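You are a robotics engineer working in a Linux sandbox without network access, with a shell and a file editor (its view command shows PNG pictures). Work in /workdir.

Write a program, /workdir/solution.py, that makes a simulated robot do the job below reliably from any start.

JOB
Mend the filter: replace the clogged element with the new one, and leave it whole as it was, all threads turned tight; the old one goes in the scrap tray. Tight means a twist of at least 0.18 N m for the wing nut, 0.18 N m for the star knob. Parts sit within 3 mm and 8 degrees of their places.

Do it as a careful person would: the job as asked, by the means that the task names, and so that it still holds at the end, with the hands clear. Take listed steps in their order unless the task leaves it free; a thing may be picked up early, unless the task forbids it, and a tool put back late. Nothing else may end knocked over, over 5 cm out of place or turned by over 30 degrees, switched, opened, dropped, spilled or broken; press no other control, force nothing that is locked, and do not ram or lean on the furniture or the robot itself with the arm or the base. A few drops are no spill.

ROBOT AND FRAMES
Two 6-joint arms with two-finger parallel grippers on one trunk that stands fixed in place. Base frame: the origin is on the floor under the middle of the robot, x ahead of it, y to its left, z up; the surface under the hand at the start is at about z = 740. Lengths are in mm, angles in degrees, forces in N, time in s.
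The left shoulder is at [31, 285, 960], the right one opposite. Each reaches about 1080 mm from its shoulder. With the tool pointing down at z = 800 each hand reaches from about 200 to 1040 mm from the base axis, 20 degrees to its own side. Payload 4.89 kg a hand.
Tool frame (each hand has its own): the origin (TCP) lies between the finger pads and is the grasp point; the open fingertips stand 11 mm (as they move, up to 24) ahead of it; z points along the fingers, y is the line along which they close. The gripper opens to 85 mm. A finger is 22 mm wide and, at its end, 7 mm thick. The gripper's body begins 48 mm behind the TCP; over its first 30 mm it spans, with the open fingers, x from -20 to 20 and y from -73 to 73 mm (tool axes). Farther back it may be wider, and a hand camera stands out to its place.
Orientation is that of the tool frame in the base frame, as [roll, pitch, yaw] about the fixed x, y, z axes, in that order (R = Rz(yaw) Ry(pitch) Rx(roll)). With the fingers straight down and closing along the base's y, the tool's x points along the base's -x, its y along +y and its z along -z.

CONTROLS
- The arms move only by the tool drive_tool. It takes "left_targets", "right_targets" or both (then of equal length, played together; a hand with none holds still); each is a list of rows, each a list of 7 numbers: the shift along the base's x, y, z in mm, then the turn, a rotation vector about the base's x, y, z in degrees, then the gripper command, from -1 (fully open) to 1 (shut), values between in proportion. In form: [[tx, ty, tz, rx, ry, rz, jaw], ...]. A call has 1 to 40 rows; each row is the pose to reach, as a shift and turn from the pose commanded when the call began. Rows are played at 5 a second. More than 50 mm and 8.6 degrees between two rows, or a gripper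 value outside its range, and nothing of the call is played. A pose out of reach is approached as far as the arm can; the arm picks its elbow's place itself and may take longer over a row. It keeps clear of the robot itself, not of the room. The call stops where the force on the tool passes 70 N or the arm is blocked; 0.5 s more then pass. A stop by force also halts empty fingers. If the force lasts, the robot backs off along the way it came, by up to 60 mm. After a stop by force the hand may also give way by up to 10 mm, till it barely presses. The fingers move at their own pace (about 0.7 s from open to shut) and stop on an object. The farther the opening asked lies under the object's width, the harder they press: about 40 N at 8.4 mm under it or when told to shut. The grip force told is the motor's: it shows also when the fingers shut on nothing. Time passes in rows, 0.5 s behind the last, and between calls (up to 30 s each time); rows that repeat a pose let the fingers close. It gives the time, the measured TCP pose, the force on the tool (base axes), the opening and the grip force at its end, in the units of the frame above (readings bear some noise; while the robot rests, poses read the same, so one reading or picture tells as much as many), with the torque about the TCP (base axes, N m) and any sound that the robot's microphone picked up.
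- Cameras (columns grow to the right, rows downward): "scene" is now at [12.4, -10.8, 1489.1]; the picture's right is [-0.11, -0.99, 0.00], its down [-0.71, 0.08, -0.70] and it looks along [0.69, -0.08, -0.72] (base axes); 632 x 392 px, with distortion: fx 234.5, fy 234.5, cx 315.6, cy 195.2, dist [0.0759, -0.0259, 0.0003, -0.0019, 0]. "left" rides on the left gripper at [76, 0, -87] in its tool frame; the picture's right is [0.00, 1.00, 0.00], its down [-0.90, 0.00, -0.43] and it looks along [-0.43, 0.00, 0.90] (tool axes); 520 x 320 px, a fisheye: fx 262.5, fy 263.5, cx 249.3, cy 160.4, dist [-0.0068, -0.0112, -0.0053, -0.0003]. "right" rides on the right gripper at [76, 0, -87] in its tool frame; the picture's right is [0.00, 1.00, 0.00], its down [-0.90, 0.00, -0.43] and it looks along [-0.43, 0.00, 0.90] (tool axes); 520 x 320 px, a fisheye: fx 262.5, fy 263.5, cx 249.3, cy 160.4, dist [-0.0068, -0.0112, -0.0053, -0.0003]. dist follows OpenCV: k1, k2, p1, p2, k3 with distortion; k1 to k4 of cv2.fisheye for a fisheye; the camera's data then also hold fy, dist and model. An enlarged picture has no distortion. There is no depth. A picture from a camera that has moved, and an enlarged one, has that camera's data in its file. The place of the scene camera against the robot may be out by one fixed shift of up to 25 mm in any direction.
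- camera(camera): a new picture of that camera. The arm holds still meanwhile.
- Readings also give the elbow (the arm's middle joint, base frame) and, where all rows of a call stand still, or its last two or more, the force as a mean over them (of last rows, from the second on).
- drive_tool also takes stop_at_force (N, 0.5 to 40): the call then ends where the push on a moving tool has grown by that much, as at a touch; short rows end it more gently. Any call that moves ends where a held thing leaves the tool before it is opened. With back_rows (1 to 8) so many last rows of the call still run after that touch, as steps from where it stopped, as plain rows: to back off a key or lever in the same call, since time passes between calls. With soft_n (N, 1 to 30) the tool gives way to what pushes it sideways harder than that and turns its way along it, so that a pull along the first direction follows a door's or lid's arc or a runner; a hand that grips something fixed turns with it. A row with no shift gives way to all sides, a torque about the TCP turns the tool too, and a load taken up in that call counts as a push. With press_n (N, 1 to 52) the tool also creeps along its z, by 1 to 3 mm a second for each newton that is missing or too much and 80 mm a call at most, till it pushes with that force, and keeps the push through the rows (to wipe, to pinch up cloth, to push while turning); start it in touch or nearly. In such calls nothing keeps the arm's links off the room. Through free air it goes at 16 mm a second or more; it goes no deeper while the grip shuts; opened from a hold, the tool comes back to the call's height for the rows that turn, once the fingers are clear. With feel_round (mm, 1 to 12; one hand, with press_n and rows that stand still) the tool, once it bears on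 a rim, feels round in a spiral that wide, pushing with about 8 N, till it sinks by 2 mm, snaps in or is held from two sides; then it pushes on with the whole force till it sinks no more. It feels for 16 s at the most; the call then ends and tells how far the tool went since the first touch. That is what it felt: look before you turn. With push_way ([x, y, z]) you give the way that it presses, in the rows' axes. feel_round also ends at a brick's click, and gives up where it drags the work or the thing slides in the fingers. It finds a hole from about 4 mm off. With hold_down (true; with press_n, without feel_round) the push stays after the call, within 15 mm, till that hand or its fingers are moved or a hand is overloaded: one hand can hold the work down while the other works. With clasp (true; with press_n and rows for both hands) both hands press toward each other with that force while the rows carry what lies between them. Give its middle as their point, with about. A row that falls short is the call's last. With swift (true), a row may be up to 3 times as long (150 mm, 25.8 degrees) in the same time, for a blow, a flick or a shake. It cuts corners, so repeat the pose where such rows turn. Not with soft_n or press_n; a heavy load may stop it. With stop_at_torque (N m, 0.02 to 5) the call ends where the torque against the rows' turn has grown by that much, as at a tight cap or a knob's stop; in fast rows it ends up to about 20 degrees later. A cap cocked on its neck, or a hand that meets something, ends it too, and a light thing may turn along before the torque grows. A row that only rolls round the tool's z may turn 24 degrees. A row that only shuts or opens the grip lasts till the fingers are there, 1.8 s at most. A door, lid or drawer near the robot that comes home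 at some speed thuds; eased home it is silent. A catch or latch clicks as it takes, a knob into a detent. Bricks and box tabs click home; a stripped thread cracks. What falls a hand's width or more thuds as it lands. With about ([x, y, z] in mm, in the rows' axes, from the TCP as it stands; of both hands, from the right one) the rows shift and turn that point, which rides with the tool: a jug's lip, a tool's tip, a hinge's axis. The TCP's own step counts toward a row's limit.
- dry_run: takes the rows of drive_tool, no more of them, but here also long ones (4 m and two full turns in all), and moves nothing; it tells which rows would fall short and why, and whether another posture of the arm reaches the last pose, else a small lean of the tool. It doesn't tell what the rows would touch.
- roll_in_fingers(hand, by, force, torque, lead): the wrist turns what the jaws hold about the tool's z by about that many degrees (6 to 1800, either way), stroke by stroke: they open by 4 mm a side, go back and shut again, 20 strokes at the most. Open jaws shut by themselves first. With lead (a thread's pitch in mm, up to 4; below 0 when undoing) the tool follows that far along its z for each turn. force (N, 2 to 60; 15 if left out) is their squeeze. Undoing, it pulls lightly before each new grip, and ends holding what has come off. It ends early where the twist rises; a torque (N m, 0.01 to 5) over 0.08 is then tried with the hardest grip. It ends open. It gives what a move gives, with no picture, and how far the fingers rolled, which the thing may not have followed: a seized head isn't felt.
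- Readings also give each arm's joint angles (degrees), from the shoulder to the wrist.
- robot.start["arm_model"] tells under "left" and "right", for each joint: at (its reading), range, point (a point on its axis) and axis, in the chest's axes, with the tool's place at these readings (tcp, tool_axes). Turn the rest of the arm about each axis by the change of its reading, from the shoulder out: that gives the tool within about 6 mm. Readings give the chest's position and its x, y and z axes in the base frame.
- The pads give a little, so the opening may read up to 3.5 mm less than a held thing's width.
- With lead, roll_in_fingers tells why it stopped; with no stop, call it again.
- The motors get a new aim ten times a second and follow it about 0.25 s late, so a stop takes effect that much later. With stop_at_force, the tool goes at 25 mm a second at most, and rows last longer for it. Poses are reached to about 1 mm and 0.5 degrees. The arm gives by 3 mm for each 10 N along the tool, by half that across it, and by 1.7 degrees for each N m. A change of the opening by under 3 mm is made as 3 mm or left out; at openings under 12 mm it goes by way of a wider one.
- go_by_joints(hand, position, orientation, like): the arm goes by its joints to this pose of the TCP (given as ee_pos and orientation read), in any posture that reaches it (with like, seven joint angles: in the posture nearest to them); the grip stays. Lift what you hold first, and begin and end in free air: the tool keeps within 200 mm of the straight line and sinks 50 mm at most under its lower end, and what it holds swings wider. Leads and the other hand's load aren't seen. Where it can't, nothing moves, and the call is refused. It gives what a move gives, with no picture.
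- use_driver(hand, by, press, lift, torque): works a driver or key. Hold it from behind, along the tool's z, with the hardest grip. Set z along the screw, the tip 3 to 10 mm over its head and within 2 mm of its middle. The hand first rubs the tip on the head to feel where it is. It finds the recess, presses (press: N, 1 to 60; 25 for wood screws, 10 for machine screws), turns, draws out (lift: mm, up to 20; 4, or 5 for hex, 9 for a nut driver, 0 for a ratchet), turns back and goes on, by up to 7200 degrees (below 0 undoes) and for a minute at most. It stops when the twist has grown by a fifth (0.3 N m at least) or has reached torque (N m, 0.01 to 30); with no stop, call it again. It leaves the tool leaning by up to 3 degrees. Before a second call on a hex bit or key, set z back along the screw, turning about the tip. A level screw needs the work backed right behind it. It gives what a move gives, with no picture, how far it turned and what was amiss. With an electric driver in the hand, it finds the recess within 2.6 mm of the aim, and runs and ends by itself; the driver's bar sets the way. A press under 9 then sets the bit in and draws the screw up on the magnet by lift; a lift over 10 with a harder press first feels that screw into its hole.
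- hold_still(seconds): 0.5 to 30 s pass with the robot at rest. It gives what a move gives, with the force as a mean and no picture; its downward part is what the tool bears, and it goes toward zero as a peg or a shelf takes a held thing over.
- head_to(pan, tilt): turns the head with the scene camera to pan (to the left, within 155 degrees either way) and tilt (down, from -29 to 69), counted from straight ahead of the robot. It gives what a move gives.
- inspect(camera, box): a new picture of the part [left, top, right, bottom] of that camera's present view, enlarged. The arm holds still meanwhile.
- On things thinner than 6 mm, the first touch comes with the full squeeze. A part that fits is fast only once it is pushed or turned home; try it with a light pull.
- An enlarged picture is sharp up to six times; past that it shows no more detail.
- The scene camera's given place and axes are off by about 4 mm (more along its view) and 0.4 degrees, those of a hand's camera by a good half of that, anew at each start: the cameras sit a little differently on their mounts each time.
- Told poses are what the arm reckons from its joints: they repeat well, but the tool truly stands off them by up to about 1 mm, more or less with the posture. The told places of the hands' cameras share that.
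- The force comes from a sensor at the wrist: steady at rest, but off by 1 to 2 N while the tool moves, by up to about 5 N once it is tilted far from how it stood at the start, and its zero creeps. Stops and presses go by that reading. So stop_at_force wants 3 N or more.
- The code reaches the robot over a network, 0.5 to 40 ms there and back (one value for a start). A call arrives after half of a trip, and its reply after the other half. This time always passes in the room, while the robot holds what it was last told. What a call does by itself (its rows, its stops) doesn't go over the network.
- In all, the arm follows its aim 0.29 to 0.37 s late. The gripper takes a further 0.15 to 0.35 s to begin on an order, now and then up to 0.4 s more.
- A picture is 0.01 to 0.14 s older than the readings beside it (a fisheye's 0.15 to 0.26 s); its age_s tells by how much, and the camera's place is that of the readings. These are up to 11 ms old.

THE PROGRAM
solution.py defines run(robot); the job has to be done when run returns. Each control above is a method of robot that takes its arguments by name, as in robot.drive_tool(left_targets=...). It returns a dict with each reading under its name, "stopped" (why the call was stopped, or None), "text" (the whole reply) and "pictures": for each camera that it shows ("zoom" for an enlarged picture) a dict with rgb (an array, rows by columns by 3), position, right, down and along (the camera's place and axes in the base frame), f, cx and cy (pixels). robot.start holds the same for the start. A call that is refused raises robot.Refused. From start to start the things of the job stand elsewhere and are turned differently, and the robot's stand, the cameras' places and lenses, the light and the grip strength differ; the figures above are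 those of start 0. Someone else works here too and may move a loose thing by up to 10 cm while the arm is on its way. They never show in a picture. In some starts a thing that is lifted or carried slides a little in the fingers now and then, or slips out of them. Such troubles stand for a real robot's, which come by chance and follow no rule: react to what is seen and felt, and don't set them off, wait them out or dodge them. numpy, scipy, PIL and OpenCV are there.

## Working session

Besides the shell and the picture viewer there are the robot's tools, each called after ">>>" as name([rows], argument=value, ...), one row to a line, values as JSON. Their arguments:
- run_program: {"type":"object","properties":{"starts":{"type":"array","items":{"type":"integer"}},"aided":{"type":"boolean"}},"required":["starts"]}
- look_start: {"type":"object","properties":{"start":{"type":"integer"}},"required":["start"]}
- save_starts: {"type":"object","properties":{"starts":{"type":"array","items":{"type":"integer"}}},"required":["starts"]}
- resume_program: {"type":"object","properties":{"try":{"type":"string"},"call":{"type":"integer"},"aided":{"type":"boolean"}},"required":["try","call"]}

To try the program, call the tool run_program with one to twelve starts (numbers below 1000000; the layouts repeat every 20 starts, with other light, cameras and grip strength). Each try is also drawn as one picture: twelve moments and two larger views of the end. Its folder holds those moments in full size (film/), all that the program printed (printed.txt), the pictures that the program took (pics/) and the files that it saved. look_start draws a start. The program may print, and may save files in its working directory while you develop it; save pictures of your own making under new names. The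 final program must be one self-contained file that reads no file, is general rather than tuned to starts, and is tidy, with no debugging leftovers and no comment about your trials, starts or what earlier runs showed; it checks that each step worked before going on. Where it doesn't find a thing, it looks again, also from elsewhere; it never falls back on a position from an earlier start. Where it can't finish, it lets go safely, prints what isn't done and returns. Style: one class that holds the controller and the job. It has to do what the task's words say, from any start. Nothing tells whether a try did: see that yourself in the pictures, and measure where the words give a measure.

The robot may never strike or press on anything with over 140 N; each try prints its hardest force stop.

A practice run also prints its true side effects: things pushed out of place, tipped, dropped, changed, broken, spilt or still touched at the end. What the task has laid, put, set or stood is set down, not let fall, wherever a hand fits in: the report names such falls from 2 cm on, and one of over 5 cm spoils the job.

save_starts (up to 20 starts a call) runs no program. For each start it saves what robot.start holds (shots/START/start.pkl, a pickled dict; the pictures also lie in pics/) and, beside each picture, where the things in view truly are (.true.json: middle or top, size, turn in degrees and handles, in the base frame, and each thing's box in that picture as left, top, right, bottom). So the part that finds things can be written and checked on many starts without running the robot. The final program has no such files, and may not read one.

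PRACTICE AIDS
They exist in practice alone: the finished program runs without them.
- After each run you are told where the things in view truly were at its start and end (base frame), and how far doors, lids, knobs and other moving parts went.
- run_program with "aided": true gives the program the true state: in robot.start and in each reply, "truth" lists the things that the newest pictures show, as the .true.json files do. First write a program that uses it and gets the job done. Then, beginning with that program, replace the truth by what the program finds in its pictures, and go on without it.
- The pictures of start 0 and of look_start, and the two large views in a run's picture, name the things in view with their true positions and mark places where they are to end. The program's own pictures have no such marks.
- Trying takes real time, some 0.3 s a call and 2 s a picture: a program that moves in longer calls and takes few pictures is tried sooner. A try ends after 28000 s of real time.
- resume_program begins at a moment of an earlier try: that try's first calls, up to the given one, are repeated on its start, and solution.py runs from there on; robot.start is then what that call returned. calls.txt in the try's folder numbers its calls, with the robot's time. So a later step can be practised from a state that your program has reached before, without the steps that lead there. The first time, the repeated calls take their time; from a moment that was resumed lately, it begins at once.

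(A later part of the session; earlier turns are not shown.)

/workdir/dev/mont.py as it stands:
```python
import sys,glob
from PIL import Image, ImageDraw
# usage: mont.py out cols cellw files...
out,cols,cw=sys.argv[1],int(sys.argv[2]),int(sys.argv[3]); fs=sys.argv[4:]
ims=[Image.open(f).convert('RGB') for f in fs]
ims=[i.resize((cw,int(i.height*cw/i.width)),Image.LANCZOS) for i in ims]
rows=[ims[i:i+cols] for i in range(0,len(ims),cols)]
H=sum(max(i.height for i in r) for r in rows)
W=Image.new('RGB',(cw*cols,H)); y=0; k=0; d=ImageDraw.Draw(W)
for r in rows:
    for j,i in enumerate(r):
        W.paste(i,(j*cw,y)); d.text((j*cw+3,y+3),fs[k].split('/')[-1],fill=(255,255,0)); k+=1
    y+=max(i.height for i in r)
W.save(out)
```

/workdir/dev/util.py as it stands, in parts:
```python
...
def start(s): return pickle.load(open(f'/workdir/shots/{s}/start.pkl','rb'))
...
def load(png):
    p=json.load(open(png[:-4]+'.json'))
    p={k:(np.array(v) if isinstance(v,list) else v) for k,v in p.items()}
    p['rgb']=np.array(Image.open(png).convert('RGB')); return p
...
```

```bash
cd /workdir && sed -n 380,800p src/d_job.py
```

```text
        hand.opening = 0
        self.move(hand, [np.array([*top + 45 * UP, *hand.aim[3:]])])
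        if not self.touch_down(hand, top[2] + TIP, 20):
            raise RuntimeError("the knob is not felt")
        top[2] = hand.aim[2] - TIP
        self.rise(hand)
        hand.opening = OPEN
        sights = []
        for height, by in (80, 0), (80, -120), (20, -120), (20, 0), (20, 120), (80, 120):
            self.move(hand, [np.array([*top + height * UP, facing(hand, top) + by, 0])])
            pose = self.match(hand, knob, top - UP * KNOB.height, [10, 10, 8, 0, 0])
            if pose is not None:
                sights.append((self.tool(hand), placed(np.linalg.inv(self.tool(hand)) @ pose, UP * KNOB.height)))
        if len(sights) < 5:
            raise RuntimeError("the knob is not seen well")

        def mount(x):
            rotation = turn("xyz", x[3:6])
            return pose_of(x[:3] + (np.eye(3) - rotation) @ hand.lens["position"], rotation)

        def misses(x):
            return np.concatenate([(placed(tool @ mount(x), seen) - top - [*x[6:], 0]) / 0.3 for tool, seen in sights]
                                  + [x[:3] / 3, x[3:6] / 0.3])

        x = least_squares(misses, np.zeros(8), loss="soft_l1").x
        hand.mount = mount(x)
        self.place_filter(top + [*x[6:], -knob.seat - KNOB.height])

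    # ------------------------------------------------------------ threads

    def roll(self, hand, yaw, swing, **guard):
        aims = steps_between(hand.aim, aim_with(hand.aim, yaw=yaw), swing=swing)
        return self.play(hand, aims, **guard)

    def regrip(self, hand, part, yaw, z):
        """Lets a part on the stud go, rolls the wrist back to a yaw and grips it again at a height."""
        level = aim_with(hand.aim, z)
        back = steps_between(level, aim_with(level, yaw=yaw), swing=23.5)
        self.play(hand, [level, level, *back, back[-1], back[-1]], [0] + [part.opening] * (len(back) + 2) + [0])
        if not self.holds(hand, part.width):
            raise RuntimeError(f"the {part.name} is not between the fingers")

    def is_caught(self, hand, z, zero):
        """Whether a thread holds the gripped part down against a light pull from a height."""
        self.play(hand, [aim_with(hand.aim, z + 3.5)] * 4)
        return self.reading(hand, "force")[2] - zero < -3

    def unscrew(self, hand, part, zero):
        end, stroke = facing(hand, hand.aim) + ROLL, 2 * ROLL // part.period * part.period
        z = hand.aim[2]
        highest = z + part.travel
        for _ in range(round((part.travel / part.pitch + 4) * 360 / stroke)):
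            z = min(z + part.pitch * (end - hand.aim[3]) / 360, highest)
            self.roll(hand, end, 23.5)
            if not self.is_caught(hand, z, zero):
                if not self.play(hand, steps_between(hand.aim, aim_with(hand.aim, z + 12), 3), stop_at_force=8):
                    return
            self.regrip(hand, part, end - stroke, z)
        raise RuntimeError(f"the {part.name} does not come off")

    def screw(self, hand, part, zero, slack):
        """Runs a part that rests on its thread down to its seat, and tightens it by small steps."""
        end, stroke = facing(hand, hand.aim) - ROLL, 2 * ROLL // part.period * part.period
        z = hand.aim[2]
        lowest = aim_for(part.grips[0], self.axis + UP * part.seat, 0)[2]
        caught = seated = False
        for _ in range(round((part.travel / part.pitch + 5) * 360 / stroke)):
            lead = part.pitch * (hand.aim[3] - end) / 360
            if not caught:
                self.play(hand, [aim_with(hand.aim, z - 2)])
            seated = seated or self.roll(hand, end, 9, stop_at_torque=0.1)
            twist = self.reading(hand, "wrist_torque")[2] - slack
            while seated and twist < TIGHT and hand.aim[3] > end + 1:
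                self.roll(hand, max(hand.aim[3] - np.clip((TIGHT - twist) / 0.03, 3, 8), end), 8)
                twist = self.reading(hand, "wrist_torque")[2] - slack
            if twist >= TIGHT:
                return
            seated = twist > 0.07
            caught = caught or self.is_caught(hand, z, zero)
            z = max(z - caught * lead, lowest)
            self.regrip(hand, part, end + stroke, z)
        raise RuntimeError(f"the {part.name} does not tighten")

    # ------------------------------------------------------------ handling

    def holds(self, hand, width):
        return abs(self.reading(hand, "width") - width) < 5 and self.reading(hand, "grasp_force") > 5

    def reach_down(self, hand, part, z):
        """Lowers the open fingers round a part."""
        if self.lower(hand, z, 5) and self.lower(hand, z, 5, force=9) and hand.aim[2] > z + 3:
            raise RuntimeError(f"the fingers met something on their way to the {part.name}")

    def shut_on(self, hand, part, width):
        self.set_fingers(hand, 0)
        if not self.holds(hand, width):
            raise RuntimeError(f"the fingers missed the {part.name}")

    def grasp(self, hand, part, grip):
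        """Shuts the fingers on a part where it is seen to be; gives the force and twist read just before."""
        step = part.period or 15
        hand.opening = part.opening
        aim, _ = self.best_aim(hand, part, part.pose, grip, step)
        self.travel(hand, self.hover_over(aim, part.pose[:3, 3]))
        self.examine(hand, part)
        if is_fallen(part):
            raise RuntimeError(f"the {part.name} has fallen over")
        aim, room = self.best_aim(hand, part, part.pose, grip, step)
        if room < 2:
            raise RuntimeError(f"there is no room to take the {part.name}")
        self.move(hand, [aim_with(aim, hand.aim[2])])
        self.reach_down(hand, part, aim[2])
        place, part.lost = part.pose[:3, 3], False
        if not self.on_stud(place):
            self.examine(hand, part)
            if apart(part.pose[:3, 3], place) > 4:
                raise RuntimeError(f"the {part.name} has moved")
        zero, slack = self.reading(hand, "force")[2], self.reading(hand, "wrist_torque")[2]
        self.shut_on(hand, part, part.width)
        return zero, slack

    def stand_up(self, part):
        """Tips a fallen part back on its foot, or turns it so that this can be done next."""
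        hand, aims = self.best_tipping(part, self.hands)
        hand.opening = opening = min(OPEN, part.pinch[1] + 24)
        self.travel(hand, aim_with(aims[0], aims[0, 2] + 70))
        self.examine(hand, part)
        if not is_fallen(part):
            return
        hand, aims = self.best_tipping(part, [hand])
        self.travel(hand, aim_with(aims[0], aims[0, 2] + 70))
        self.reach_down(hand, part, aims[0, 2])
        self.shut_on(hand, part, part.pinch[1])
        self.follow(hand, aims)
        hand.hover = hand.aim[2] + 70
        self.lower(hand, hand.aim[2] - 8, 3)
        self.set_fingers(hand, opening)
        self.rise(hand)

    def restore(self, part):
        """Finds a lost part, and stands it up if it has fallen over."""
        for _ in range(4):
            self.locate(part)
            if not is_fallen(part):
                return
            self.stand_up(part)
        raise RuntimeError(f"the {part.name} does not stand up")

    def take(self, hand, part, *places):
        """Lifts a part clear, held so that it can be put on these places."""
        zero, _ = self.grasp(hand, part, self.best_grip(hand, part, part.pose[:3, 3], *places)[0])
        grip = np.linalg.inv(self.tool(hand)) @ part.pose
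        if part.pitch and self.on_stud(part.pose[:3, 3]):
            self.unscrew(hand, part, zero)
        hand.load, hand.grip = part, grip
        self.rise(hand)

    def put(self, hand, place):
        """Sets the load down upright on a place; lets go only once it is felt and seen to stand there."""
        part = hand.load
        aim, _ = self.best_aim(hand, part, pose_of(place), hand.grip, 15)
        self.travel(hand, self.hover_over(aim, place))
        self.check_grip(hand)
        aim = aim_for(hand.grip, place, aim[3])
        self.move(hand, [self.hover_over(aim, place)])
        hand.hover = hand.aim[2]
        touched = self.touch_down(hand, aim[2], 8)
        self.check_grip(hand)
        pose = self.tool(hand) @ hand.grip
        if not touched or pose[2, 3] > place[2] + 3:
            self.blocked.append(place[None])
            raise RuntimeError(f"the {part.name} does not go down on its place")
        part.pose = pose_of([*pose[:2, 3], place[2]], turn("z", heading(pose)))
        hand.load = None
        self.set_fingers(hand, part.opening)
        self.rise(hand)
        self.examine(hand, part)

    def fetch(self, hand, part, *places):
        """Gets a part into a hand; the other hand brings it nearer if need be."""
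        other = self.other(hand)
        if part.lost:
            self.restore(part)
        if not (hand.load or other.load) and self.room_at(hand, part, part.pose[:3, 3], *places) < 2:
            self.take(other, part)
        if other.load:
            self.put(other, self.free_place(part, self.hands))
        if not hand.load:
            self.take(hand, part, *places)

    # ------------------------------------------------------------ the steps

    def remove(self, part):
        self.fetch(self.main, part)
        self.put(self.main, self.free_place(part, [self.main]))

    def is_scrapped(self, part):
        """Looks whether a part is in the tray."""
        self.search(self.tray)
        if part.lost:
            self.locate(part)
        return apart(self.tray.pose[:3, 3], self.place_of(part)) < 55

    def scrap(self, part):
        if self.is_scrapped(part):
            return
        place = self.tray.pose[:3, 3] + UP * TRAY_FLOOR

        def merit(hand):
            return (self.room_at(hand, part, place) > 2, hand.load is part,
                    min(self.room_at(hand, part, place, part.pose[:3, 3]), 40))

        hand = max(self.main, self.other(self.main), key=merit)
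        self.fetch(hand, part, place)
        self.put(hand, place)
        if not self.is_scrapped(part):
            raise RuntimeError(f"the {part.name} is not in the tray")

    def install(self, part):
        hand, seat = self.main, self.axis + UP * part.seat
        self.fetch(hand, part, seat)
        self.put(hand, seat + UP * part.travel)
        if part.pitch:
            self.screw(hand, part, *self.grasp(hand, part, part.grips[0]))
            self.set_fingers(hand, part.opening)
            self.rise(hand)
            self.examine(hand, part)
        if math.dist(part.pose[:3, 3], seat) > 2.8:
            raise RuntimeError(f"the {part.name} is not on its seat")

    def recover(self, *parts):
        """Brings the hands up clear after a mishap, and doubts the places of these parts if they are loose."""
        for hand in self.hands:
            if hand.load and not self.holds(hand, hand.load.width):
                part, hand.load = hand.load, None
                under = np.array([*placed(self.tool(hand), hand.grip[:3, 3])[:2], self.axis[2]])
                part.pose = pose_of(self.axis + UP * (part.seat + part.travel) if self.on_stud(under) else under)
            if not hand.load and hand.opening == 0:
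                self.set_fingers(hand, min(OPEN, max(self.reading(hand, "width") + 25, 60)))
            self.rise(hand)
        for part in parts:
            if not self.on_stud(part.pose[:3, 3]):
                part.lost = True
            if any(hand.load is part for hand in self.hands):
                part.lost = False

    def persist(self, action, *parts):
        """Tries an action until it works; gives whether it did."""
        for attempt in range(ATTEMPTS):
            try:
                if attempt:
                    self.recover(*parts)
                action(*parts)
                return True
            except (RuntimeError, self.robot.Refused) as trouble:
                print("trouble:", trouble)
        return False

    def withdraw(self):
        """Sets down what is still held, and takes both hands away."""
        self.recover()
        for hand in self.hands:
            if hand.load:
                self.put(hand, self.free_place(hand.load, [hand]))
        for hand in self.hands:
            self.travel(hand, hand.rest)

    def run(self):
        covers = [self.knob, self.hood, self.nut, self.plate]
        steps = [("find the things", self.survey), ("measure the filter", self.calibrate)]
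        steps += [(f"take the {part.name} off", self.remove, part) for part in covers]
        steps += [("put the clogged element in the tray", self.scrap, self.old)]
        steps += [(f"fit the {part.name}", self.install, part) for part in [self.new, *reversed(covers)]]
        while steps and self.persist(*steps[0][1:]):
            print("done:", steps.pop(0)[0])
        if not self.persist(self.withdraw):
            steps.append(("take the hands clear",))
        print("not done: " + "; ".join(step[0] for step in steps) if steps else "The filter is mended.")


def run(robot):
    FilterMender(robot).run()
```

```bash
cd /workdir && cat dev/harness.py && cat dev/x_topple.py && cat dev/sumry.py && cat dev/ed.py && ls runs/024_start1 | head -30
```

```text
# ======================= practice logging =======================
import pickle, base64, zlib, traceback, time as _time
np.set_printoptions(precision=2, suppress=True, linewidth=200)
RESUME = None
EXTRA = None
class Proxy:
    def __init__(s, r, n=0): s._r=r; s.n=n; s.truth={}; s.t=0; s.start=r.start; s.Refused=r.Refused; s._see(r.start)
    def _see(s, rep):
        s.t=rep.get('time_s', s.t)
        for t in rep.get('truth') or []: s.truth[t['name']]=dict(t, at=s.n)
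    def __getattr__(s, name):
        f=getattr(s._r, name)
        def call(**k):
            s.n+=1; rep=f(**k); s._see(rep)
            extra=[l for l in rep['text'].split('\n') if not l.startswith(('left','right','chest','head pan','time_s','stopped','truth','stops so far'))]
            if name=='drive_tool' and extra: P('   NOTE', str(extra)[:200])
            if rep.get('stopped') and 'asked' not in rep['stopped']: P('   STOP', rep['stopped'][:150])
            return rep
        return call
PX=None; FITS=[]
def P(*a): print(f'[{PX.n} {PX.t:.0f}]', *a)
_fit=fit; LAST=[]
def fit(pic, shape, guesses, spread, axes=np.eye(3)):
    r=_fit(pic, shape, guesses, spread, axes); LAST.append(round(float(r[1]),2))
    FITS.append(dict(call=PX.n, shape=[k for k,v in globals().items() if v is shape][0], guesses=guesses, spread=spread, axes=axes, pose=r[0], score=r[1],
                     pic={k:v for k,v in pic.items() if isinstance(k,str) and k not in('rgb','tints')}, truth=dict(PX.truth)))
    return r
NAMES={'hood':'filter hood','filter':'filter hood','scrap tray':'scrap'}
def err(thing, pose):
    t=PX.truth.get(NAMES.get(thing.name, thing.name))
    if t is None or pose is None: return ''
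    if 'centre' not in t: return f"err {pose[:2,3]-t['top'][:2]}"
    return f"err {placed(pose, UP*t['size'][2]/2)-t['centre']} tilt {t['tilt']}" + (f" dyaw {wrap(heading(pose)-t['yaw'],thing.period):.0f}" if thing.period else '') + ('' if t['at']==PX.n else ' (old)')
class Dev(FilterMender):
    def st(s, h): return f"z {s.reading(h,'ee_pos')[2]} yaw {h.aim[3]:.0f} F {s.reading(h,'force')} Tz {s.reading(h,'wrist_torque')[2]} w {s.reading(h,'width')} g {s.reading(h,'grasp_force')}"
    def match(s, hand, thing, place, *a):
        LAST.clear(); pose=FilterMender.match(s, hand, thing, place, *a)
        P('  match', hand.side[0], thing.name, LAST, 'NONE '+str(place) if pose is None else f'{pose[:3,3]} {heading(pose):.0f} t{tilt_of(pose):.0f}', err(thing, pose)); return pose
    def check_grip(s, hand):
        LAST.clear(); g0=hand.grip; ok=FilterMender.check_grip(s, hand); g=hand.grip
        P('  grip', hand.load.name, LAST, ok, 'moved', g[:3,3]-g0[:3,3], f'lean {aim_for(g,0*UP,0)[4]:.1f} foot', (s.tool(hand)@g)[:3,3], err(hand.load, s.tool(hand)@g)); return ok
    def touch_down(s, hand, z, beyond):
        r=FilterMender.touch_down(s, hand, z, beyond); P('  touch', r, f'{hand.aim[2]-z:+.1f}', s.st(hand)); return r
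    def grasp(s, hand, part, grip):
        r=FilterMender.grasp(s, hand, part, grip); P('  grasp', hand.side[0], part.name, hand.aim, s.st(hand)); return r
    def is_caught(s, hand, z, zero):
        r=FilterMender.is_caught(s, hand, z, zero); s.trace.append(f"{s.reading(hand,'force')[2]-zero:.0f}N"); return r
    def play(s, hand, aims, openings=None, **guard):
        y=hand.aim[3]; r=FilterMender.play(s, hand, aims, openings, **guard)
        if getattr(s,'screwing',0) and hand.aim[3]<y-1: s.trace.append(f"{'*' if r else ''}{y-hand.aim[3]:.0f}d:{s.reading(hand,'wrist_torque')[2]:.2f}")
        return r
    def unscrew(s, *a):
        s.trace=[]
        try: FilterMender.unscrew(s, *a)
        finally: P('  unscrew', ' '.join(s.trace))
    def screw(s, *a):
        s.trace=[]; s.screwing=1
        try: FilterMender.screw(s, *a)
        finally: s.screwing=0; P('  screw', ' '.join(s.trace), s.st(a[0]))
    def best_tipping(s, part, hands):
        h,a=FilterMender.best_tipping(s, part, hands); P('  tipping', h.side, f'tilt {tilt_of(part.pose):.0f}', a[0], a[-1]); return h,a
    def shut_on(s, hand, part, width):
        try: FilterMender.shut_on(s, hand, part, width)
        finally:
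            if is_fallen(part): P('  pinch', s.st(hand))
    def lower(s, hand, z, step, force=5):
        if force>5: P('  FIRM', f'{hand.aim[2]-z:.1f}')
        return FilterMender.lower(s, hand, z, step, force)
    def survey(s):
        FilterMender.survey(s); L=s.leaflet.pose
        P('  main', s.main.side, 'leaflet', None if L is None else (L[:2,3], round(heading(L))))
    def calibrate(s):
        FilterMender.calibrate(s); m=s.main.mount; e=s.main.lens['position']
        P('  axis', s.axis, 'mount', placed(m,e)-e, Rotation.from_matrix(m[:3,:3]).as_rotvec(degrees=True))
    def persist(s, action, *args):
        s.count=getattr(s,'count',-1)+1
        if RESUME and s.count<s.skip: return True
        d={k:v for k,v in vars(s).items() if k not in('robot','views','fresh','readings')}
        shapes={id(v):k for k,v in globals().items() if isinstance(v,SimpleNamespace)}
        import copy; 
        things=[dict(vars(t),shape=None) for t in s.things]
        hands=[dict(vars(h),load=None,lens=dict(h.lens,rgb=h.lens['rgb'].shape)) for h in s.hands]
        pickle.dump(dict(things=things,hands=hands,axis=s.axis,main=s.main and s.main.side,skip=s.count,call=PX.n),open(f'state_{PX.n}.pkl','wb'))
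        P('STEP', action.__name__, *[a.name for a in args])
        try: return FilterMender.persist(s, action, *args)
        finally: pickle.dump(FITS, open('fits.pkl','wb'))
def run(robot):
    global PX
    if RESUME:
        d=pickle.loads(zlib.decompress(base64.b64decode(RESUME))); PX=Proxy(robot,d['call'])
        hands=[SimpleNamespace(**h) for h in d['hands']]
        for h in hands: h.lens['rgb']=np.zeros(h.lens['rgb'],np.uint8)
        it=iter(hands); globals()['new_hand']=lambda *a: next(it)
        PX.start=dict(robot.hold_still(seconds=0.5),pictures={'scene':{}}); PX.n+=1
        m=Dev(PX); m.skip=d['skip']; m.axis=d['axis']; m.main=next((h for h in hands if h.side==d['main']),None)
        for h in hands: h.sent=m.tool(h); h.aim=aim_of(h,h.sent); h.hover=0
        for t,v in zip(m.things,d['things']): t.pose,t.lost=v['pose'],v['lost']
    else:
        PX=Proxy(robot); m=Dev(PX)
    if EXTRA: EXTRA(m)
    else: m.run()
    P('END')
PLAN=[('nut',88),('plate',102),('knob',102),('nut',100),('knob',70),('plate',102),('nut',80),('knob',50)]
def topple(m, part, deg, rng):
    h=m.main; h.opening=op=min(OPEN, part.pinch[1]+24)
    room=m.gauge(h,m.other(h).rest,[part]); P0=part.pose
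    for k in range(100):
        y=heading(P0)+90+180*rng.integers(2) if part is m.nut else heading(P0)+60*rng.integers(6) if part is m.knob else rng.uniform(0,360)
        part.pose=P0@pose_of(0*UP,turn('zyz',[heading(P0)-y,0.3,y-heading(P0)]))
        a=tipping(h,part,1,-40,deg-40,rng.uniform(-180,180))
        if room([*a,a[0]+[0,0,70,0,0],a[-1]+[0,0,70,0,0]]).min()>4: break
    else: part.pose=P0; raise RuntimeError('no way to topple')
    m.travel(h,aim_with(a[0],a[0,2]+70)); m.reach_down(h,part,a[0,2]); m.set_fingers(h,0); m.follow(h,a)
    h.hover=h.aim[2]+70; m.set_fingers(h,op); m.rise(h); m.play(h,[h.aim]*5); part.pose=P0; part.lost=True
def EXTRA(m):
    rng=np.random.default_rng(SEED); m.count=20
    for name,deg in PLAN:
        part=getattr(m,name)
        try: topple(m,part,deg,rng)
        except RuntimeError as e: P('TOPPLE trouble',e); m.recover(part)
        def again(part):
            m.restore(part); m.grasp(m.main,part,m.best_grip(m.main,part,part.pose[:3,3])[0]); m.set_fingers(m.main,part.opening); m.rise(m.main)
        global ATTEMPTS; ATTEMPTS=4
        P('RESULT',name,deg,m.persist(again,part))
import sys,glob,re
for d in sorted(sum([glob.glob('/workdir/runs/%s_*'%a) for a in sys.argv[1:]],[]),key=lambda d:(d.split('_start')[0],int(d.split('start')[-1]))):
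    L=open(d+'/printed.txt').read().split('\n')
    sc=[float(x) for l in L if ' match ' in l and 'NONE' not in l for x in re.findall(r'\[(0\.\d+)\]',l)]
    print('==',d.split('/')[-1],[l for l in L if ' main ' in l][:1],'min match',min(sc) if sc else None,L[-2:] if len(L)>2 else L)
    for l in L:
        m=re.search(r'moved \[\s*(\S+)\s+(\S+)\s+([^\s\]]+)\s*\]',l)
        big=m and max(abs(float(v)) for v in m.groups())>3.5
        if big or any(k in l for k in('trouble','not done','STOP','NOTE','NONE','FIRM','tipping','pinch','False','Traceback','Error')): print('   ',l[:190])
def sub(f,a,b,n=1):
    f='/workdir/src/'+f if '/' not in f else f
    s=open(f).read(); assert s.count(a)>=1,(f,a); assert n==0 or s.count(a)==1,('many',a); open(f,'w').write(s.replace(a,b))
def cut(f,a,b,new):
    f='/workdir/src/'+f if '/' not in f else f
    s=open(f).read(); i=s.index(a); j=s.index(b,i) if b else len(s); open(f,'w').write(s[:i]+new+s[j:])
A,B,C,D='a_vision.py','b_things.py','c_arms.py','d_job.py'
calls.txt
film
film.png
fits.pkl
pics
printed.txt
solution.py
state_171.pkl
state_222.pkl
state_241.pkl
state_279.pkl
state_376.pkl
state_406.pkl
state_428.pkl
state_440.pkl
```

```bash
cd /workdir && grep -v "hardest press" runs/024_start1/printed.txt | cut -c1-200 | sed -n 1,260p
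```

```text
[171 427] STEP again wing nut
[173 427]   match r wing nut [0.27, 0.64] [ 488.01 -224.68  748.02] 124 t90 err [ 2.28  0.82 -0.05] tilt 90 dyaw -88
[175 438]   match r wing nut [0.17, 0.63] [ 487.79 -224.68  747.9 ] 121 t90 err [ 2.09  0.83 -0.05] tilt 90 dyaw 89
[175 438]   tipping right tilt 90 [ 503.44 -249.73  766.47  121.99  -40.  ] [ 492.45 -214.74  772.63   91.99   49.75]
[177 451]   match r wing nut [0.28, 0.69] [ 488.39 -225.37  747.92] 121 t90 err [ 2.67  0.14 -0.05] tilt 90 dyaw 89
[177 451]   tipping right tilt 90 [ 503.99 -250.47  766.5   121.87  -40.  ] [ 493.06 -215.37  772.64   91.87   49.87]
[180 467]   pinch z 766.5 yaw 122 F [-0.5  0.2  0.3] Tz 0.04 w 9.2 g 35.8
trouble: the fingers missed the wing nut
[184 471]   match r wing nut [0.21, 0.69] [ 481.84 -223.9   747.92] 96 t90 err [ 2.99  0.17 -0.05] tilt 90 dyaw 89
[186 484]   match r wing nut [0.18, 0.64] [ 480.98 -222.87  747.99] 98 t90 err [ 2.24  1.21 -0.05] tilt 90 dyaw -89
[186 484]   tipping right tilt 90 [ 484.7  -252.18  766.45   97.23  -40.  ] [ 465.1  -225.59  772.46  157.23   50.26]
[188 497]   match r wing nut [0.24, 0.66] [ 481.23 -223.83  747.95] 97 t90 err [ 2.4   0.23 -0.05] tilt 90 dyaw 90
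[188 497]   tipping right tilt 90 [ 484.68 -253.22  766.52   96.69  -40.  ] [ 465.34 -226.42  772.65  156.69   50.  ]
[191 512]   pinch z 766.8 yaw 97 F [0.8 0.2 0.5] Tz 0.15 w 9.2 g 35.9
trouble: the fingers missed the wing nut
[195 516]   match r wing nut [0.22, 0.68] [ 475.58 -218.82  747.94] 72 t90 err [ 2.46 -0.33 -0.05] tilt 90 dyaw 90
[197 528]   match r wing nut [0.19, 0.6] [ 474.77 -217.64  747.97] 73 t90 err [ 1.69  0.84 -0.05] tilt 90 dyaw -89
[197 528]   tipping right tilt 90 [ 467.26 -240.81  767.42   72.06  -28.  ] [ 484.73 -241.61  767.44  -47.94   62.  ]
[199 540]   match r wing nut [0.27, 0.67] [ 474.85 -218.05  747.91] 71 t90 err [ 1.77  0.43 -0.05] tilt 90 dyaw 89
[199 540]   tipping right tilt 90 [ 467.36 -241.19  767.38   72.06  -28.  ] [ 484.75 -241.95  767.42  -47.94   61.77]
[202 557]   pinch z 767.8 yaw 72 F [1.4 0.  0.8] Tz 0.12 w 0.0 g 28.9
trouble: the fingers missed the wing nut
[206 560]   match r wing nut [0.2, 0.68] [ 484.55 -216.22  747.89] 159 t90 err [ 1.25  0.44 -0.1 ] tilt 90 dyaw -89
[208 571]   match r wing nut [0.2, 0.65] [ 484.27 -215.57  747.91] 158 t90 err [ 0.97  1.09 -0.1 ] tilt 90 dyaw -90
[208 571]   tipping right tilt 90 [ 461.64 -206.67  767.31  -21.47  -28.  ] [ 487.06 -227.09  767.28  -51.47   62.  ]
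[210 581]   match r wing nut [0.27, 0.69] [ 484.32 -215.14  747.88] 159 t90 err [ 1.03  1.54 -0.1 ] tilt 90 dyaw -89
[210 581]   tipping right tilt 90 [ 461.73 -206.2   767.29  -21.59  -28.  ] [ 487.05 -226.62  767.28  -51.59   61.88]
[213 596]   pinch z 767.6 yaw -22 F [0.9 0.1 0.8] Tz -0.04 w 10.5 g 36.3
trouble: the fingers missed the wing nut
[213 596] RESULT nut 88 False
[222 623] STEP again retaining plate
[224 623]   match r retaining plate [0.68, 0.41] [706.76 116.82 740.  ] -0 t0 err [1.76 0.82 0.5 ] tilt 0
[228 642]   match l retaining plate [0.57, 0.41] [703.06 115.7  740.  ] -0 t0 err [-1.94 -0.3   0.5 ] tilt 0
[232 658]   match r retaining plate [0.71, 0.35] [706.76 117.48 740.  ] -0 t0 err [1.76 1.48 0.5 ] tilt 0
[235 667]   match r retaining plate [0.68] [706.7  117.37 740.  ] -0 t0 err [1.7  1.37 0.5 ] tilt 0
[236 669]   grasp r retaining plate [706.76 117.48 775.   -45.     0.  ] z 775.4 yaw -45 F [ 0.  -0.1  0.3] Tz 0.02 w 21.6 g 35.6
[238 672] RESULT plate 102 True
[240 680]    STOP stopped in row 14 (right hand): the arm was blocked (forearm on something outside); the commanded pose is now the measured one
[240 680] TOPPLE trouble stopped in row 14 (right hand): the arm was blocked (forearm on something outside); the commanded pose is now the measured one
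[241 681] STEP again star knob
[243 681]   match r star knob [0.23, 0.72] [471.66 131.88 748.11] -131 t63 err [ 0.93 -0.38  0.05] tilt 62 dyaw 23
[247 698]   match l star knob [0.23, 0.42] [467.5  130.36 747.68] -131 t61 err [-3.03 -1.77  0.05] tilt 62 dyaw 23
[247 698]   tipping right tilt 61 [450.22 119.26 769.07  32.73 -15.  ] [465.19 128.87 771.22  32.73  45.67]
[251 717]   match r star knob [0.22, 0.64] [471.31 132.38 747.9 ] -130 t62 err [0.76 0.06 0.05] tilt 62 dyaw 24
[251 717]   tipping right tilt 62 [454.03 120.94 768.95  33.51 -15.  ] [470.49 126.59 771.19   3.51  46.79]
[254 732]   pinch z 769.6 yaw 34 F [ 1.2 -0.5  3.3] Tz 0.04 w 36.3 g 36.0
[260 741]   match r star knob [0.76, 0.34] [461.83 127.08 740.  ] 35 t0 err [1.83 1.08 0.  ] tilt 0 dyaw 0
[263 757]   match l star knob [0.54, 0.35] [458.6 125.5 740. ] 35 t0 err [-1.4 -0.5  0. ] tilt 0 dyaw -0
[267 775]   match r star knob [0.66, 0.27] [461.94 126.83 740.  ] -25 t0 err [1.94 0.83 0.  ] tilt 0 dyaw 0
[270 786]   match r star knob [0.66] [461.46 126.82 740.  ] 35 t0 err [1.46 0.82 0.  ] tilt 0 dyaw 0
[271 788]   grasp r star knob [461.94 126.83 771.   -24.87   0.  ] z 771.3 yaw -25 F [-0.1  0.   1.1] Tz 0.01 w 32.8 g 35.7
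[273 792] RESULT knob 102 True
[277 805]    STOP stopped in row 14 (right hand): the held thing left the tool; the commanded pose is now the measured one
[277 805] TOPPLE trouble stopped in row 14 (right hand): the held thing left the tool; the commanded pose is now the measured one
[279 808] STEP again wing nut
[281 808]   match r wing nut [0.2, 0.68] [ 504.72 -213.46  747.94] -143 t90 err [ 0.86  0.36 -0.1 ] tilt 90 dyaw 89
[283 818]   match r wing nut [0.21, 0.7] [ 504.74 -213.43  747.95] -143 t90 err [ 0.89  0.38 -0.1 ] tilt 90 dyaw 89
[283 818]   tipping right tilt 90 [ 485.63 -228.48  767.31   38.24  -28.  ] [ 499.67 -238.82  767.31  -81.76   62.  ]
[285 829]   match r wing nut [0.26, 0.68] [ 504.89 -213.65  747.89] -141 t90 err [ 1.03  0.16 -0.1 ] tilt 90 dyaw -89
[285 829]   tipping right tilt 90 [ 485.8  -228.69  767.29   38.24  -28.  ] [ 499.81 -239.    767.27  -81.76   61.91]
[288 844]   pinch z 767.2 yaw 38 F [ 2.2 -0.1  0.6] Tz 0.12 w 11.1 g 36.2
trouble: the fingers missed the wing nut
[292 848]   match r wing nut [0.21, 0.68] [ 510.19 -210.7   747.86] -96 t90 err [ 1.98  0.37 -0.1 ] tilt 90 dyaw -89
[294 858]   match r wing nut [0.2, 0.64] [ 510.16 -210.47  747.89] -97 t90 err [ 1.96  0.6  -0.1 ] tilt 90 dyaw -90
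[294 858]   tipping right tilt 90 [ 506.61 -239.77  766.4    83.09  -40.  ] [ 490.63 -218.18  772.48  173.09   49.92]
[296 870]   match r wing nut [0.24, 0.68] [ 510.33 -211.29  747.87] -96 t90 err [ 2.13 -0.22 -0.1 ] tilt 90 dyaw -89
[296 870]   tipping right tilt 90 [ 506.78 -240.56  766.37   83.09  -40.  ] [ 506.91 -239.48  772.47  -96.91   49.79]
[299 884]   pinch z 766.7 yaw 83 F [ 1.2 -0.2  0. ] Tz 0.19 w 9.7 g 35.5
trouble: the fingers missed the wing nut
[303 888]   match r wing nut [0.23, 0.69] [ 519.76 -206.12  747.87] -72 t90 err [ 1.79  0.35 -0.1 ] tilt 90 dyaw -90
[305 899]   match r wing nut [0.18, 0.65] [ 519.4  -205.4   747.87] -71 t90 err [ 1.45  1.08 -0.1 ] tilt 90 dyaw -89
[305 899]   tipping right tilt 90 [ 523.67 -218.73  764.92  107.77   -0.  ] [ 518.64 -216.14  767.92   17.77    0.  ]
[307 912]   match r wing nut [0.21, 0.66] [ 519.65 -205.68  747.86] -71 t90 err [ 1.66  0.78 -0.1 ] tilt 90 dyaw -89
[307 912]   tipping right tilt 90 [ 523.86 -219.03  764.91  107.51   -0.  ] [ 518.84 -216.42  767.91   17.51    0.  ]
[310 928]   pinch z 764.9 yaw 108 F [0.  0.1 0.9] Tz 0.03 w 38.4 g 35.4
[316 937]   match r wing nut [0.23, 0.68] [ 534.58 -209.19  747.92] -157 t90 err [ 1.38  0.88 -0.1 ] tilt 90 dyaw 90
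[318 946]   match r wing nut [0.19, 0.71] [ 534.62 -208.98  747.93] -158 t90 err [ 1.42  1.08 -0.1 ] tilt 90 dyaw 89
[318 946]   tipping right tilt 90 [ 521.75 -214.49  764.95 -156.81    0.  ] [ 521.75 -214.49  767.95 -156.81    0.  ]
[321 962]   match r wing nut [0.22, 0.59] [ 534.9  -208.94  747.86] -155 t90 err [ 1.72  1.1  -0.1 ] tilt 90 dyaw -88
[321 962]   tipping right tilt 90 [ 522.05 -214.49  764.91 -156.64    0.  ] [ 522.05 -214.49  767.91 -156.64    0.  ]
[324 977]   pinch z 764.4 yaw -157 F [0.  0.1 1.2] Tz 0.02 w 38.9 g 36.5
[330 983]   match r wing nut [0.25, 0.6] [ 535.28 -207.78  748.01] -159 t91 err [ 2.16  1.11 -0.1 ] tilt 90 dyaw 86
[333 996]   match r wing nut [0.19, 0.7] [ 534.25 -207.7   747.93] -156 t90 err [ 1.15  1.15 -0.1 ] tilt 90 dyaw 89
[333 996]   tipping right tilt 90 [ 521.51 -213.51  764.95   24.52   -0.  ] [ 521.51 -213.51  767.95   24.52    0.  ]
[335 1006]   match r wing nut [0.23, 0.69] [ 534.58 -207.88  747.9 ] -156 t90 err [ 1.48  0.99 -0.1 ] tilt 90 dyaw 89
[335 1006]   tipping right tilt 90 [ 521.83 -213.66  764.95 -155.61    0.  ] [ 521.83 -213.66  767.95 -155.61    0.  ]
[339 1026]   pinch z 764.9 yaw -156 F [ 0.  -0.2  0.8] Tz 0.04 w 38.9 g 35.3
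[345 1032]   match r wing nut [0.24, 0.6] [ 534.26 -206.6   748.09] -159 t91 err [ 2.3   0.96 -0.1 ] tilt 90 dyaw 85
[348 1046]   match r wing nut [0.19, 0.71] [ 533.76 -206.46  747.93] -155 t90 err [ 1.79  1.11 -0.1 ] tilt 90 dyaw 89
[348 1046]   tipping right tilt 90 [ 521.2  -212.66  764.95   26.28   -0.  ] [ 521.2  -212.66  767.95   26.28    0.  ]
[350 1055]   match r wing nut [0.22, 0.69] [ 533.76 -206.47  747.93] -155 t90 err [ 1.79  1.11 -0.1 ] tilt 90 dyaw 89
[350 1055]   tipping right tilt 90 [ 521.2  -212.65  764.95   26.19   -0.  ] [ 520.8  -210.62  767.95   -3.81    0.  ]
[353 1070]   pinch z 764.7 yaw 26 F [-0.3  0.3  0.5] Tz 0.01 w 38.9 g 35.1
trouble: the wing nut does not stand up
[359 1077]   match r wing nut [0.26, 0.66] [ 534.97 -210.8   747.92] 175 t90 err [ 1.    0.94 -0.1 ] tilt 90 dyaw 89
[361 1086]   match r wing nut [0.21, 0.66] [ 534.82 -210.8   747.91] 176 t90 err [ 0.85  0.91 -0.1 ] tilt 90 dyaw 90
[361 1086]   tipping right tilt 90 [ 520.86 -209.8   764.95  175.9    -0.  ] [ 520.86 -209.8   767.95  175.9     0.  ]
[364 1100]   match r wing nut [0.25, 0.62] [ 535.23 -211.09  748.24] 165 t92 err [ 1.26  0.6  -0.1 ] tilt 90 dyaw 79
[364 1100]   tipping right tilt 92 [ 505.68 -209.05  766.4    -3.94  -40.  ] [ 523.95 -229.5   771.93  -93.94   51.93]
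[368 1122]   pinch z 768.3 yaw -4 F [0.7 0.9 3.6] Tz 0.02 w 9.7 g 36.2
trouble: the fingers missed the wing nut
[368 1122] RESULT nut 100 False
[376 1145] STEP again star knob
[378 1145]   match r star knob [0.18, 0.57] [463.63 111.16 748.13] 134 t63 err [1.25 1.4  0.05] tilt 62 dyaw 24
[381 1160]   match l star knob [0.17, 0.38] NONE [458.25 121.4  740.  ] 
trouble: the star knob is not where it was
[383 1160]   match l star knob [0.22, 0.38] NONE [453.57 124.91 740.  ] 
[384 1160]   match l star knob [0.16, 0.63] [628.58 217.3  744.41] 8 t39 err [179.75  97.27   0.52] tilt 62 dyaw 18
[386 1181]   match l star knob [0.14, 0.43] [621.19 229.73 748.68] 0 t63 err [175.81 109.79   0.52] tilt 62 dyaw 10
trouble: there is no room to stand the star knob up
[389 1181]   match r star knob [0.3, 0.51] [624.36 228.21 748.95] -15 t65 err [179.02 106.86   0.52] tilt 62 dyaw -5
[391 1196]   match l star knob [0.12, 0.42] [620.8  239.58 748.88] 2 t64 err [175.5  119.3    0.52] tilt 62 dyaw 12
trouble: there is no room to stand the star knob up
[394 1196]   match r star knob [0.29, 0.56] [624.68 228.38 750.15] 1 t73 err [179.97 106.75   0.05] tilt 62 dyaw 11
[396 1208]   match l star knob [0.13, 0.43] [621.21 235.54 748.54] 32 t65 err [175.98 115.55   0.05] tilt 62 dyaw -18
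trouble: there is no room to stand the star knob up
[396 1208] RESULT knob 70 False
[406 1244] STEP again retaining plate
[408 1244]   match r retaining plate [0.74, 0.44] [734.74 109.13 740.  ] -0 t0 err [1.74 1.13 0.5 ] tilt 0
[412 1259]   match l retaining plate [0.55, 0.39] [731.01 107.55 740.  ] -0 t0 err [-1.99 -0.45  0.5 ] tilt 0
[415 1272]   match r retaining plate [0.7, 0.37] [734.49 108.97 740.  ] -0 t0 err [1.49 0.97 0.5 ] tilt 0
[418 1280]   match r retaining plate [0.75] [734.14 109.14 740.  ] -0 t0 err [1.14 1.14 0.5 ] tilt 0
[419 1282]   grasp r retaining plate [734.49 108.97 775.     0.     0.  ] z 775.0 yaw 0 F [-0.5  0.2  0.5] Tz 0.01 w 21.6 g 35.5
[421 1285] RESULT plate 102 True
[428 1307] STEP again wing nut
[430 1307]   match r wing nut [0.76, 0.23] [ 527.18 -206.98  740.  ] 82 t0 err [2.18 1.02 0.  ] tilt 0 dyaw 0
[432 1316]   match r wing nut [0.72, 0.37] [ 526.91 -207.12  740.  ] 82 t0 err [1.91 0.88 0.  ] tilt 0 dyaw 0
[434 1325]   match r wing nut [0.67, 0.32] [ 527.   -207.21  740.  ] 82 t0 err [2.   0.79 0.  ] tilt 0 dyaw 0
[437 1334]   match r wing nut [0.66] [ 526.87 -207.55  740.  ] 82 t0 err [1.87 0.45 0.  ] tilt 0 dyaw 0
[438 1338]   grasp r wing nut [ 527.   -207.21  765.7    82.36    0.  ] z 765.7 yaw 82 F [-0.5 -0.2  0.1] Tz 0.0 w 16.0 g 35.6
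[440 1341] RESULT nut 80 True
[440 1341] TOPPLE trouble no way to topple
[440 1341] STEP again star knob
[443 1341]   match l star knob [0.44, 0.62] [459.57 112.52 747.98] 134 t62 err [-2.88  2.64  0.05] tilt 62 dyaw 24
[446 1356]   match l star knob [0.17, 0.34] NONE [454.12 122.64 740.  ] 
trouble: the star knob is not where it was
[448 1356]   match l star knob [0.22, 0.4] NONE [453.57 120.91 740.  ] 
[450 1356]   match r star knob [0.31, 0.49] [624.05 231.59 748.54] -2 t65 err [178.77 110.4    0.05] tilt 62 dyaw 8
[452 1376]   match l star knob [0.13, 0.44] [620.95 249.16 748.99] 5 t65 err [175.71 129.48   0.52] tilt 62 dyaw 15
trouble: there is no room to stand the star knob up
[455 1376]   match r star knob [0.31, 0.51] [624.45 231.44 748.48] 2 t65 err [179.1  110.     0.05] tilt 62 dyaw 12
[457 1389]   match l star knob [0.13, 0.43] [621.05 245.43 748.75] 1 t64 err [175.7  125.05   0.52] tilt 62 dyaw 11
trouble: there is no room to stand the star knob up
[460 1389]   match r star knob [0.32, 0.52] [623.92 231.12 749.11] -2 t65 err [178.68 109.93   0.52] tilt 62 dyaw 8
[462 1403]   match l star knob [0.13, 0.44] [621.63 241.43 748.58] 3 t63 err [176.19 121.38   0.52] tilt 62 dyaw 13
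trouble: there is no room to stand the star knob up
[462 1403] RESULT knob 50 False
[462 1403] END
```

```bash
cd /workdir && sed -n 1,5p runs/024_start1/calls.txt | cut -c1-400; grep -nE "^ *(23[6-9]|24[0-3]) " runs/024_start1/calls.txt | cut -c1-1500; grep "hardest press" runs/024_start1/printed.txt | head -1 | cut -c1-400; ls runs/024_start1/film; ls runs/024_start1/pics | sed -n 1,60p | tr '\n' ' '
```

```text
1 0.1 s camera
2 0.2 s inspect
3 0.6 s camera
4 15.8 s inspect
5 16.1 s inspect
236:236 668.9 s drive_tool
237:237 670.4 s drive_tool
238:238 672.5 s drive_tool
239:239 675.6 s drive_tool
240:240 679.6 s drive_tool
241:241 681.3 s drive_tool
242:242 681.3 s camera
243:243 681.4 s inspect
[240 680]    NOTE ['the right forearm leant on something, up to 72 N', 'hardest press of base, trunk or arm so far: 70 N']
00_398s.png
01_451s.png
02_511s.png
03_571s.png
04_637s.png
05_711s.png
06_838s.png
07_932s.png
08_1043s.png
09_1160s.png
10_1291s.png
11_1403s.png
196_zoom.json 196_zoom.png 209_right.json 209_right.png 210_zoom.json 210_zoom.png 212_zoom.json 212_zoom.png 215_zoom.json 215_zoom.png 221_right.json 221_right.png 222_zoom.json 222_zoom.png 225_zoom.json 225_zoom.png 227_zoom.json 227_zoom.png 234_right.json 234_right.png 235_zoom.json 235_zoom.png 237_zoom.json 237_zoom.png 240_zoom.json 240_zoom.png 246_right.json 246_right.png 247_zoom.json 247_zoom.png 250_zoom.json 250_zoom.png 252_zoom.json 252_zoom.png 266_right.json 266_right.png 267_zoom.json 267_zoom.png 272_zoom.json 272_zoom.png 276_zoom.json 276_zoom.png 279_zoom.json 279_zoom.png 287_right.json 287_right.png 288_zoom.json 288_zoom.png 292_zoom.json 292_zoom.png 297_zoom.json 297_zoom.png 305_right.json 305_right.png 306_zoom.json 306_zoom.png 310_zoom.json 310_zoom.png 314_zoom.json 314_zoom.png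 
```

View /workdir/runs/024_start1/film.png

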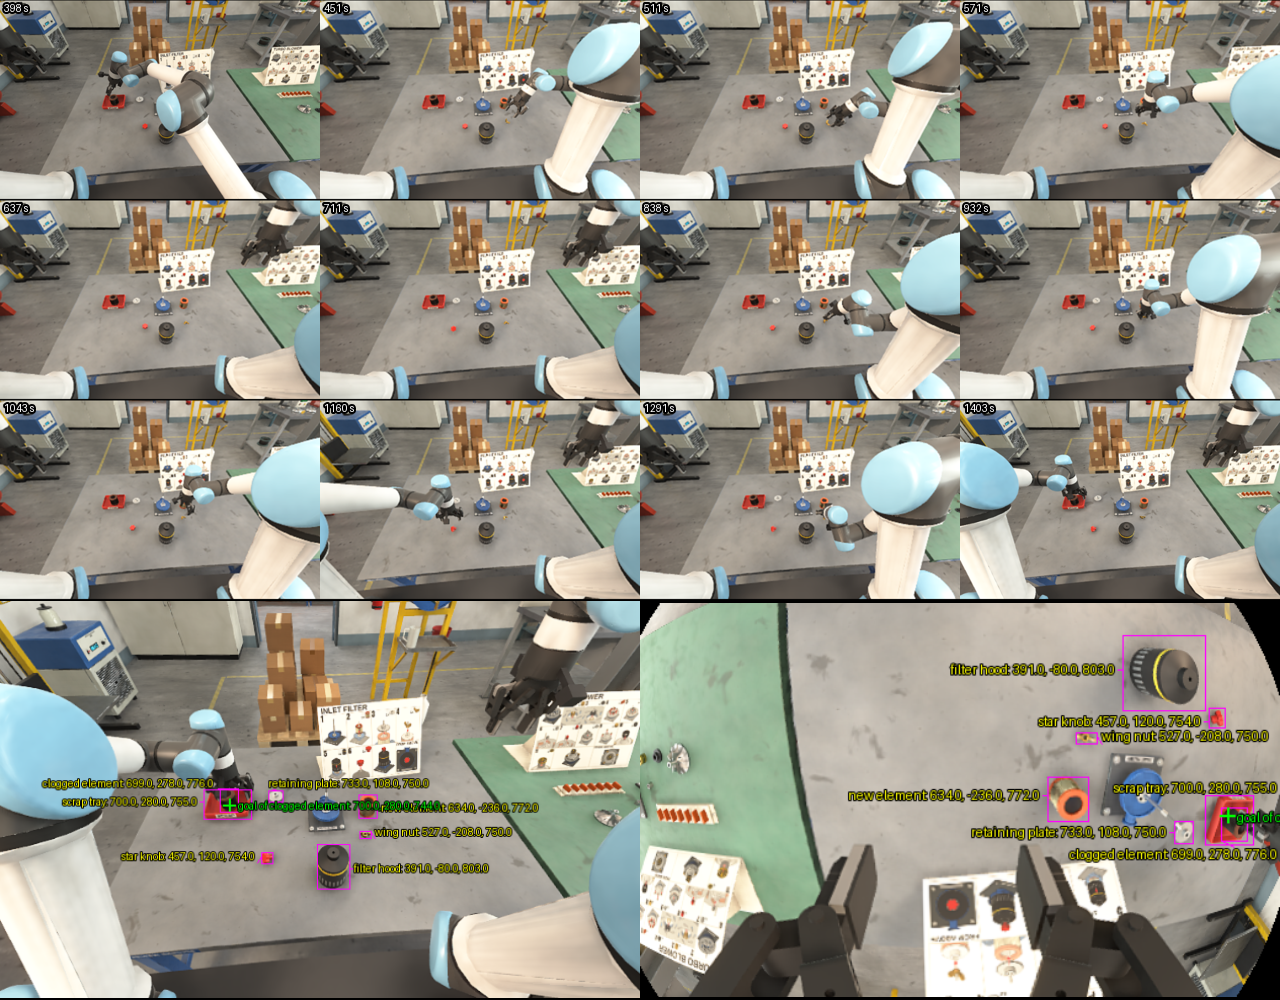

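```bash
cd /workdir && cat src/a_vision.py src/b_things.py src/c_arms.py > solution.py && cat >> solution.py <<'EOF'
def run(robot):
    s=robot.start
    for k,v in s.items():
        if k not in('pictures','arm_model','truth'): print(k,v)
    r=robot.camera(camera='scene')
    robot.inspect(camera='scene',box=[200,100,560,330])
    robot.camera(camera='left')
EOF
cat dev/lib.py; python3 - <<'EOF'
import pickle
d=pickle.load(open('/workdir/shots/0/start.pkl','rb'))
print(d['arm_model']['right'])
EOF
```

```text
import sys,glob,time; sys.path.insert(0,'/workdir/dev')
from util import *
def module(files=None):
    G={'__name__':'sol'}
    files=files or sorted(f for f in glob.glob('/workdir/src/*.py'))
    exec(compile(''.join(open(f).read() for f in files),'sol','exec'),G)
    from types import SimpleNamespace
    return SimpleNamespace(**G),G
np.set_printoptions(precision=2,suppress=True,linewidth=170)
{'at': [-14.88, 0.11, 0.0, 85.5, 85.59, 89.97, -14.91], 'range': [[-170.0, 170.0], [-95.0, 112.0], [0.0, 0.0], [2.0, 164.0], [-66.0, 273.0], [-170.0, 170.0], [-175.0, 175.0]], 'point': [[60.0, -420.0, 0.0], [95.4, -286.6, 0.0], [95.4, -286.6, 0.0], [62.6, -413.5, 425.0], [440.4, -513.8, 455.0], [473.0, -391.1, 455.0], [569.6, -416.7, 354.9]], 'axis': [[0.0, 0.0, 1.0], [0.2568, 0.9665, 0.0], [0.0, 0.0, 0.0], [0.2568, 0.9665, 0.0], [-0.2568, -0.9665, 0.0], [-0.9665, 0.2568, 0.0004], [-0.0003, 0.0005, -1.0]], 'slides': [False, False, False, False, False, False, False], 'tcp': [569.5, -416.6, 212.9], 'tool_axes': [[-1.0, -0.0006, 0.0003], [-0.0006, 1.0, 0.0005], [-0.0003, 0.0005, -1.0]]}
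```

>>> resume_program(try="024_start1", call=240, aided=true)

```text
start 1: the program ran to its end; ended at 680 s after 3 calls; force stops 0; side effects: none; picture: runs/025_start1/film.png
truly, at the start (base frame, mm): new element middle [634.0, -236.0, 772.0], turned -144.0 degrees; filter hood middle [620.0, -80.0, 843.0], turned -90.0 degrees; star knob middle [620.0, -80.0, 919.0], turned -90.0 degrees; scrap top [700.0, 280.0, 744.0], turned -90.0 degrees
truly, at the end (base frame, mm): new element middle [634.0, -236.0, 772.0], turned -144.0 degrees; retaining plate middle [707.0, 118.0, 750.0], turned -145.0 degrees; filter hood middle [391.0, -80.0, 803.0], turned -90.0 degrees; wing nut middle [480.0, -224.0, 748.0], turned -82.0 degrees; star knob middle [461.0, 126.0, 754.0], turned -94.0 degrees; clogged element middle [699.0, 278.0, 776.0], turned 165.0 degrees; scrap top [700.0, 280.0, 744.0], turned -90.0 degrees; scrap tray middle [700.0, 280.0, 755.0], turned -90.0 degrees
stopped stopped in row 14 (right hand): the arm was blocked (forearm on something outside); the commanded pose is now the measured one
text time_s: 679.6
left_ee_pos: [480.2, 449.3, 1190.1]
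left_orientation: [-180.0, 0.0, -180.0]
left_force: [0.0, 0.0, -0.3]
left_wrist_torque: [-0.03, 0.0, -0.02]
left_width: 85.3
left_grasp_force: 0.0
left_joint angles: [-22.5, -12.0, 0.0, 93.7, 81.7, 90.0, -22.5]
left_elbow: [-19.0, 380.1, 1375.9]
right_ee_pos: [455.1, 48.0, 798.5]
right_orientation: [179.1, 40.5, 178.7]
right_force: [1.9, 0.0, 0.0]
right_wrist_torque: [-0.04, 0.21, 0.0]
right_width: 59.6
right_grasp_force: 0.2
right_joint angles: [48.2, 38.5, 0.0, 118.1, 186.2, 118.9, 41.3]
right_elbow: [231.0, -218.1, 1293.1]
right joints allow a turn about the tool's z of: [130.0, -210.0]
the right forearm leant on something, up to 72 N
chest position: [0.1, 0.1, 960.0]
chest axes: [[1.0, 0.0, 0.0], [0.0, 1.0, 0.0], [0.0, 0.0, 1.0]]
head pan, tilt: [-3.9, 47.0]
hardest press of base, trunk or arm so far: 70 N
stops so far: 1
stopped in row 14 (right hand): the arm was blocked (forearm on something outside); the commanded pose is now the measured one
time_s 679.6
left_ee_pos [480.2, 449.3, 1190.1]
left_orientation [-180.0, 0.0, -180.0]
left_force [0.0, 0.0, -0.3]
left_wrist_torque [-0.03, 0.0, -0.02]
left_width 85.3
left_grasp_force 0.0
left_joint angles [-22.5, -12.0, 0.0, 93.7, 81.7, 90.0, -22.5]
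left_elbow [-19.0, 380.1, 1375.9]
right_ee_pos [455.1, 48.0, 798.5]
right_orientation [179.1, 40.5, 178.7]
right_force [1.9, 0.0, 0.0]
right_wrist_torque [-0.04, 0.21, 0.0]
right_width 59.6
right_grasp_force 0.2
right_joint angles [48.2, 38.5, 0.0, 118.1, 186.2, 118.9, 41.3]
right_elbow [231.0, -218.1, 1293.1]
right joints allow a turn about the tool's z of [130.0, -210.0]
the right forearm leant on something, up to 72 N 
chest position [0.1, 0.1, 960.0]
chest axes [[1.0, 0.0, 0.0], [0.0, 1.0, 0.0], [0.0, 0.0, 1.0]]
head pan, tilt [-3.9, 47.0]
hardest press of base, trunk or arm so far 70 N
stops so far 1
stopped in row 14 (right hand) the arm was blocked (forearm on something outside); the commanded pose is now the measured one
```

```bash
cd /workdir && ls runs/025_start1/pics | tail; python3 dev/mont.py /tmp/m.png 2 760 $(ls runs/025_start1/pics/*.png | tail -3)
```

```text
287_scene.json
287_scene.png
288_zoom.json
288_zoom.png
289_left.json
289_left.png
```

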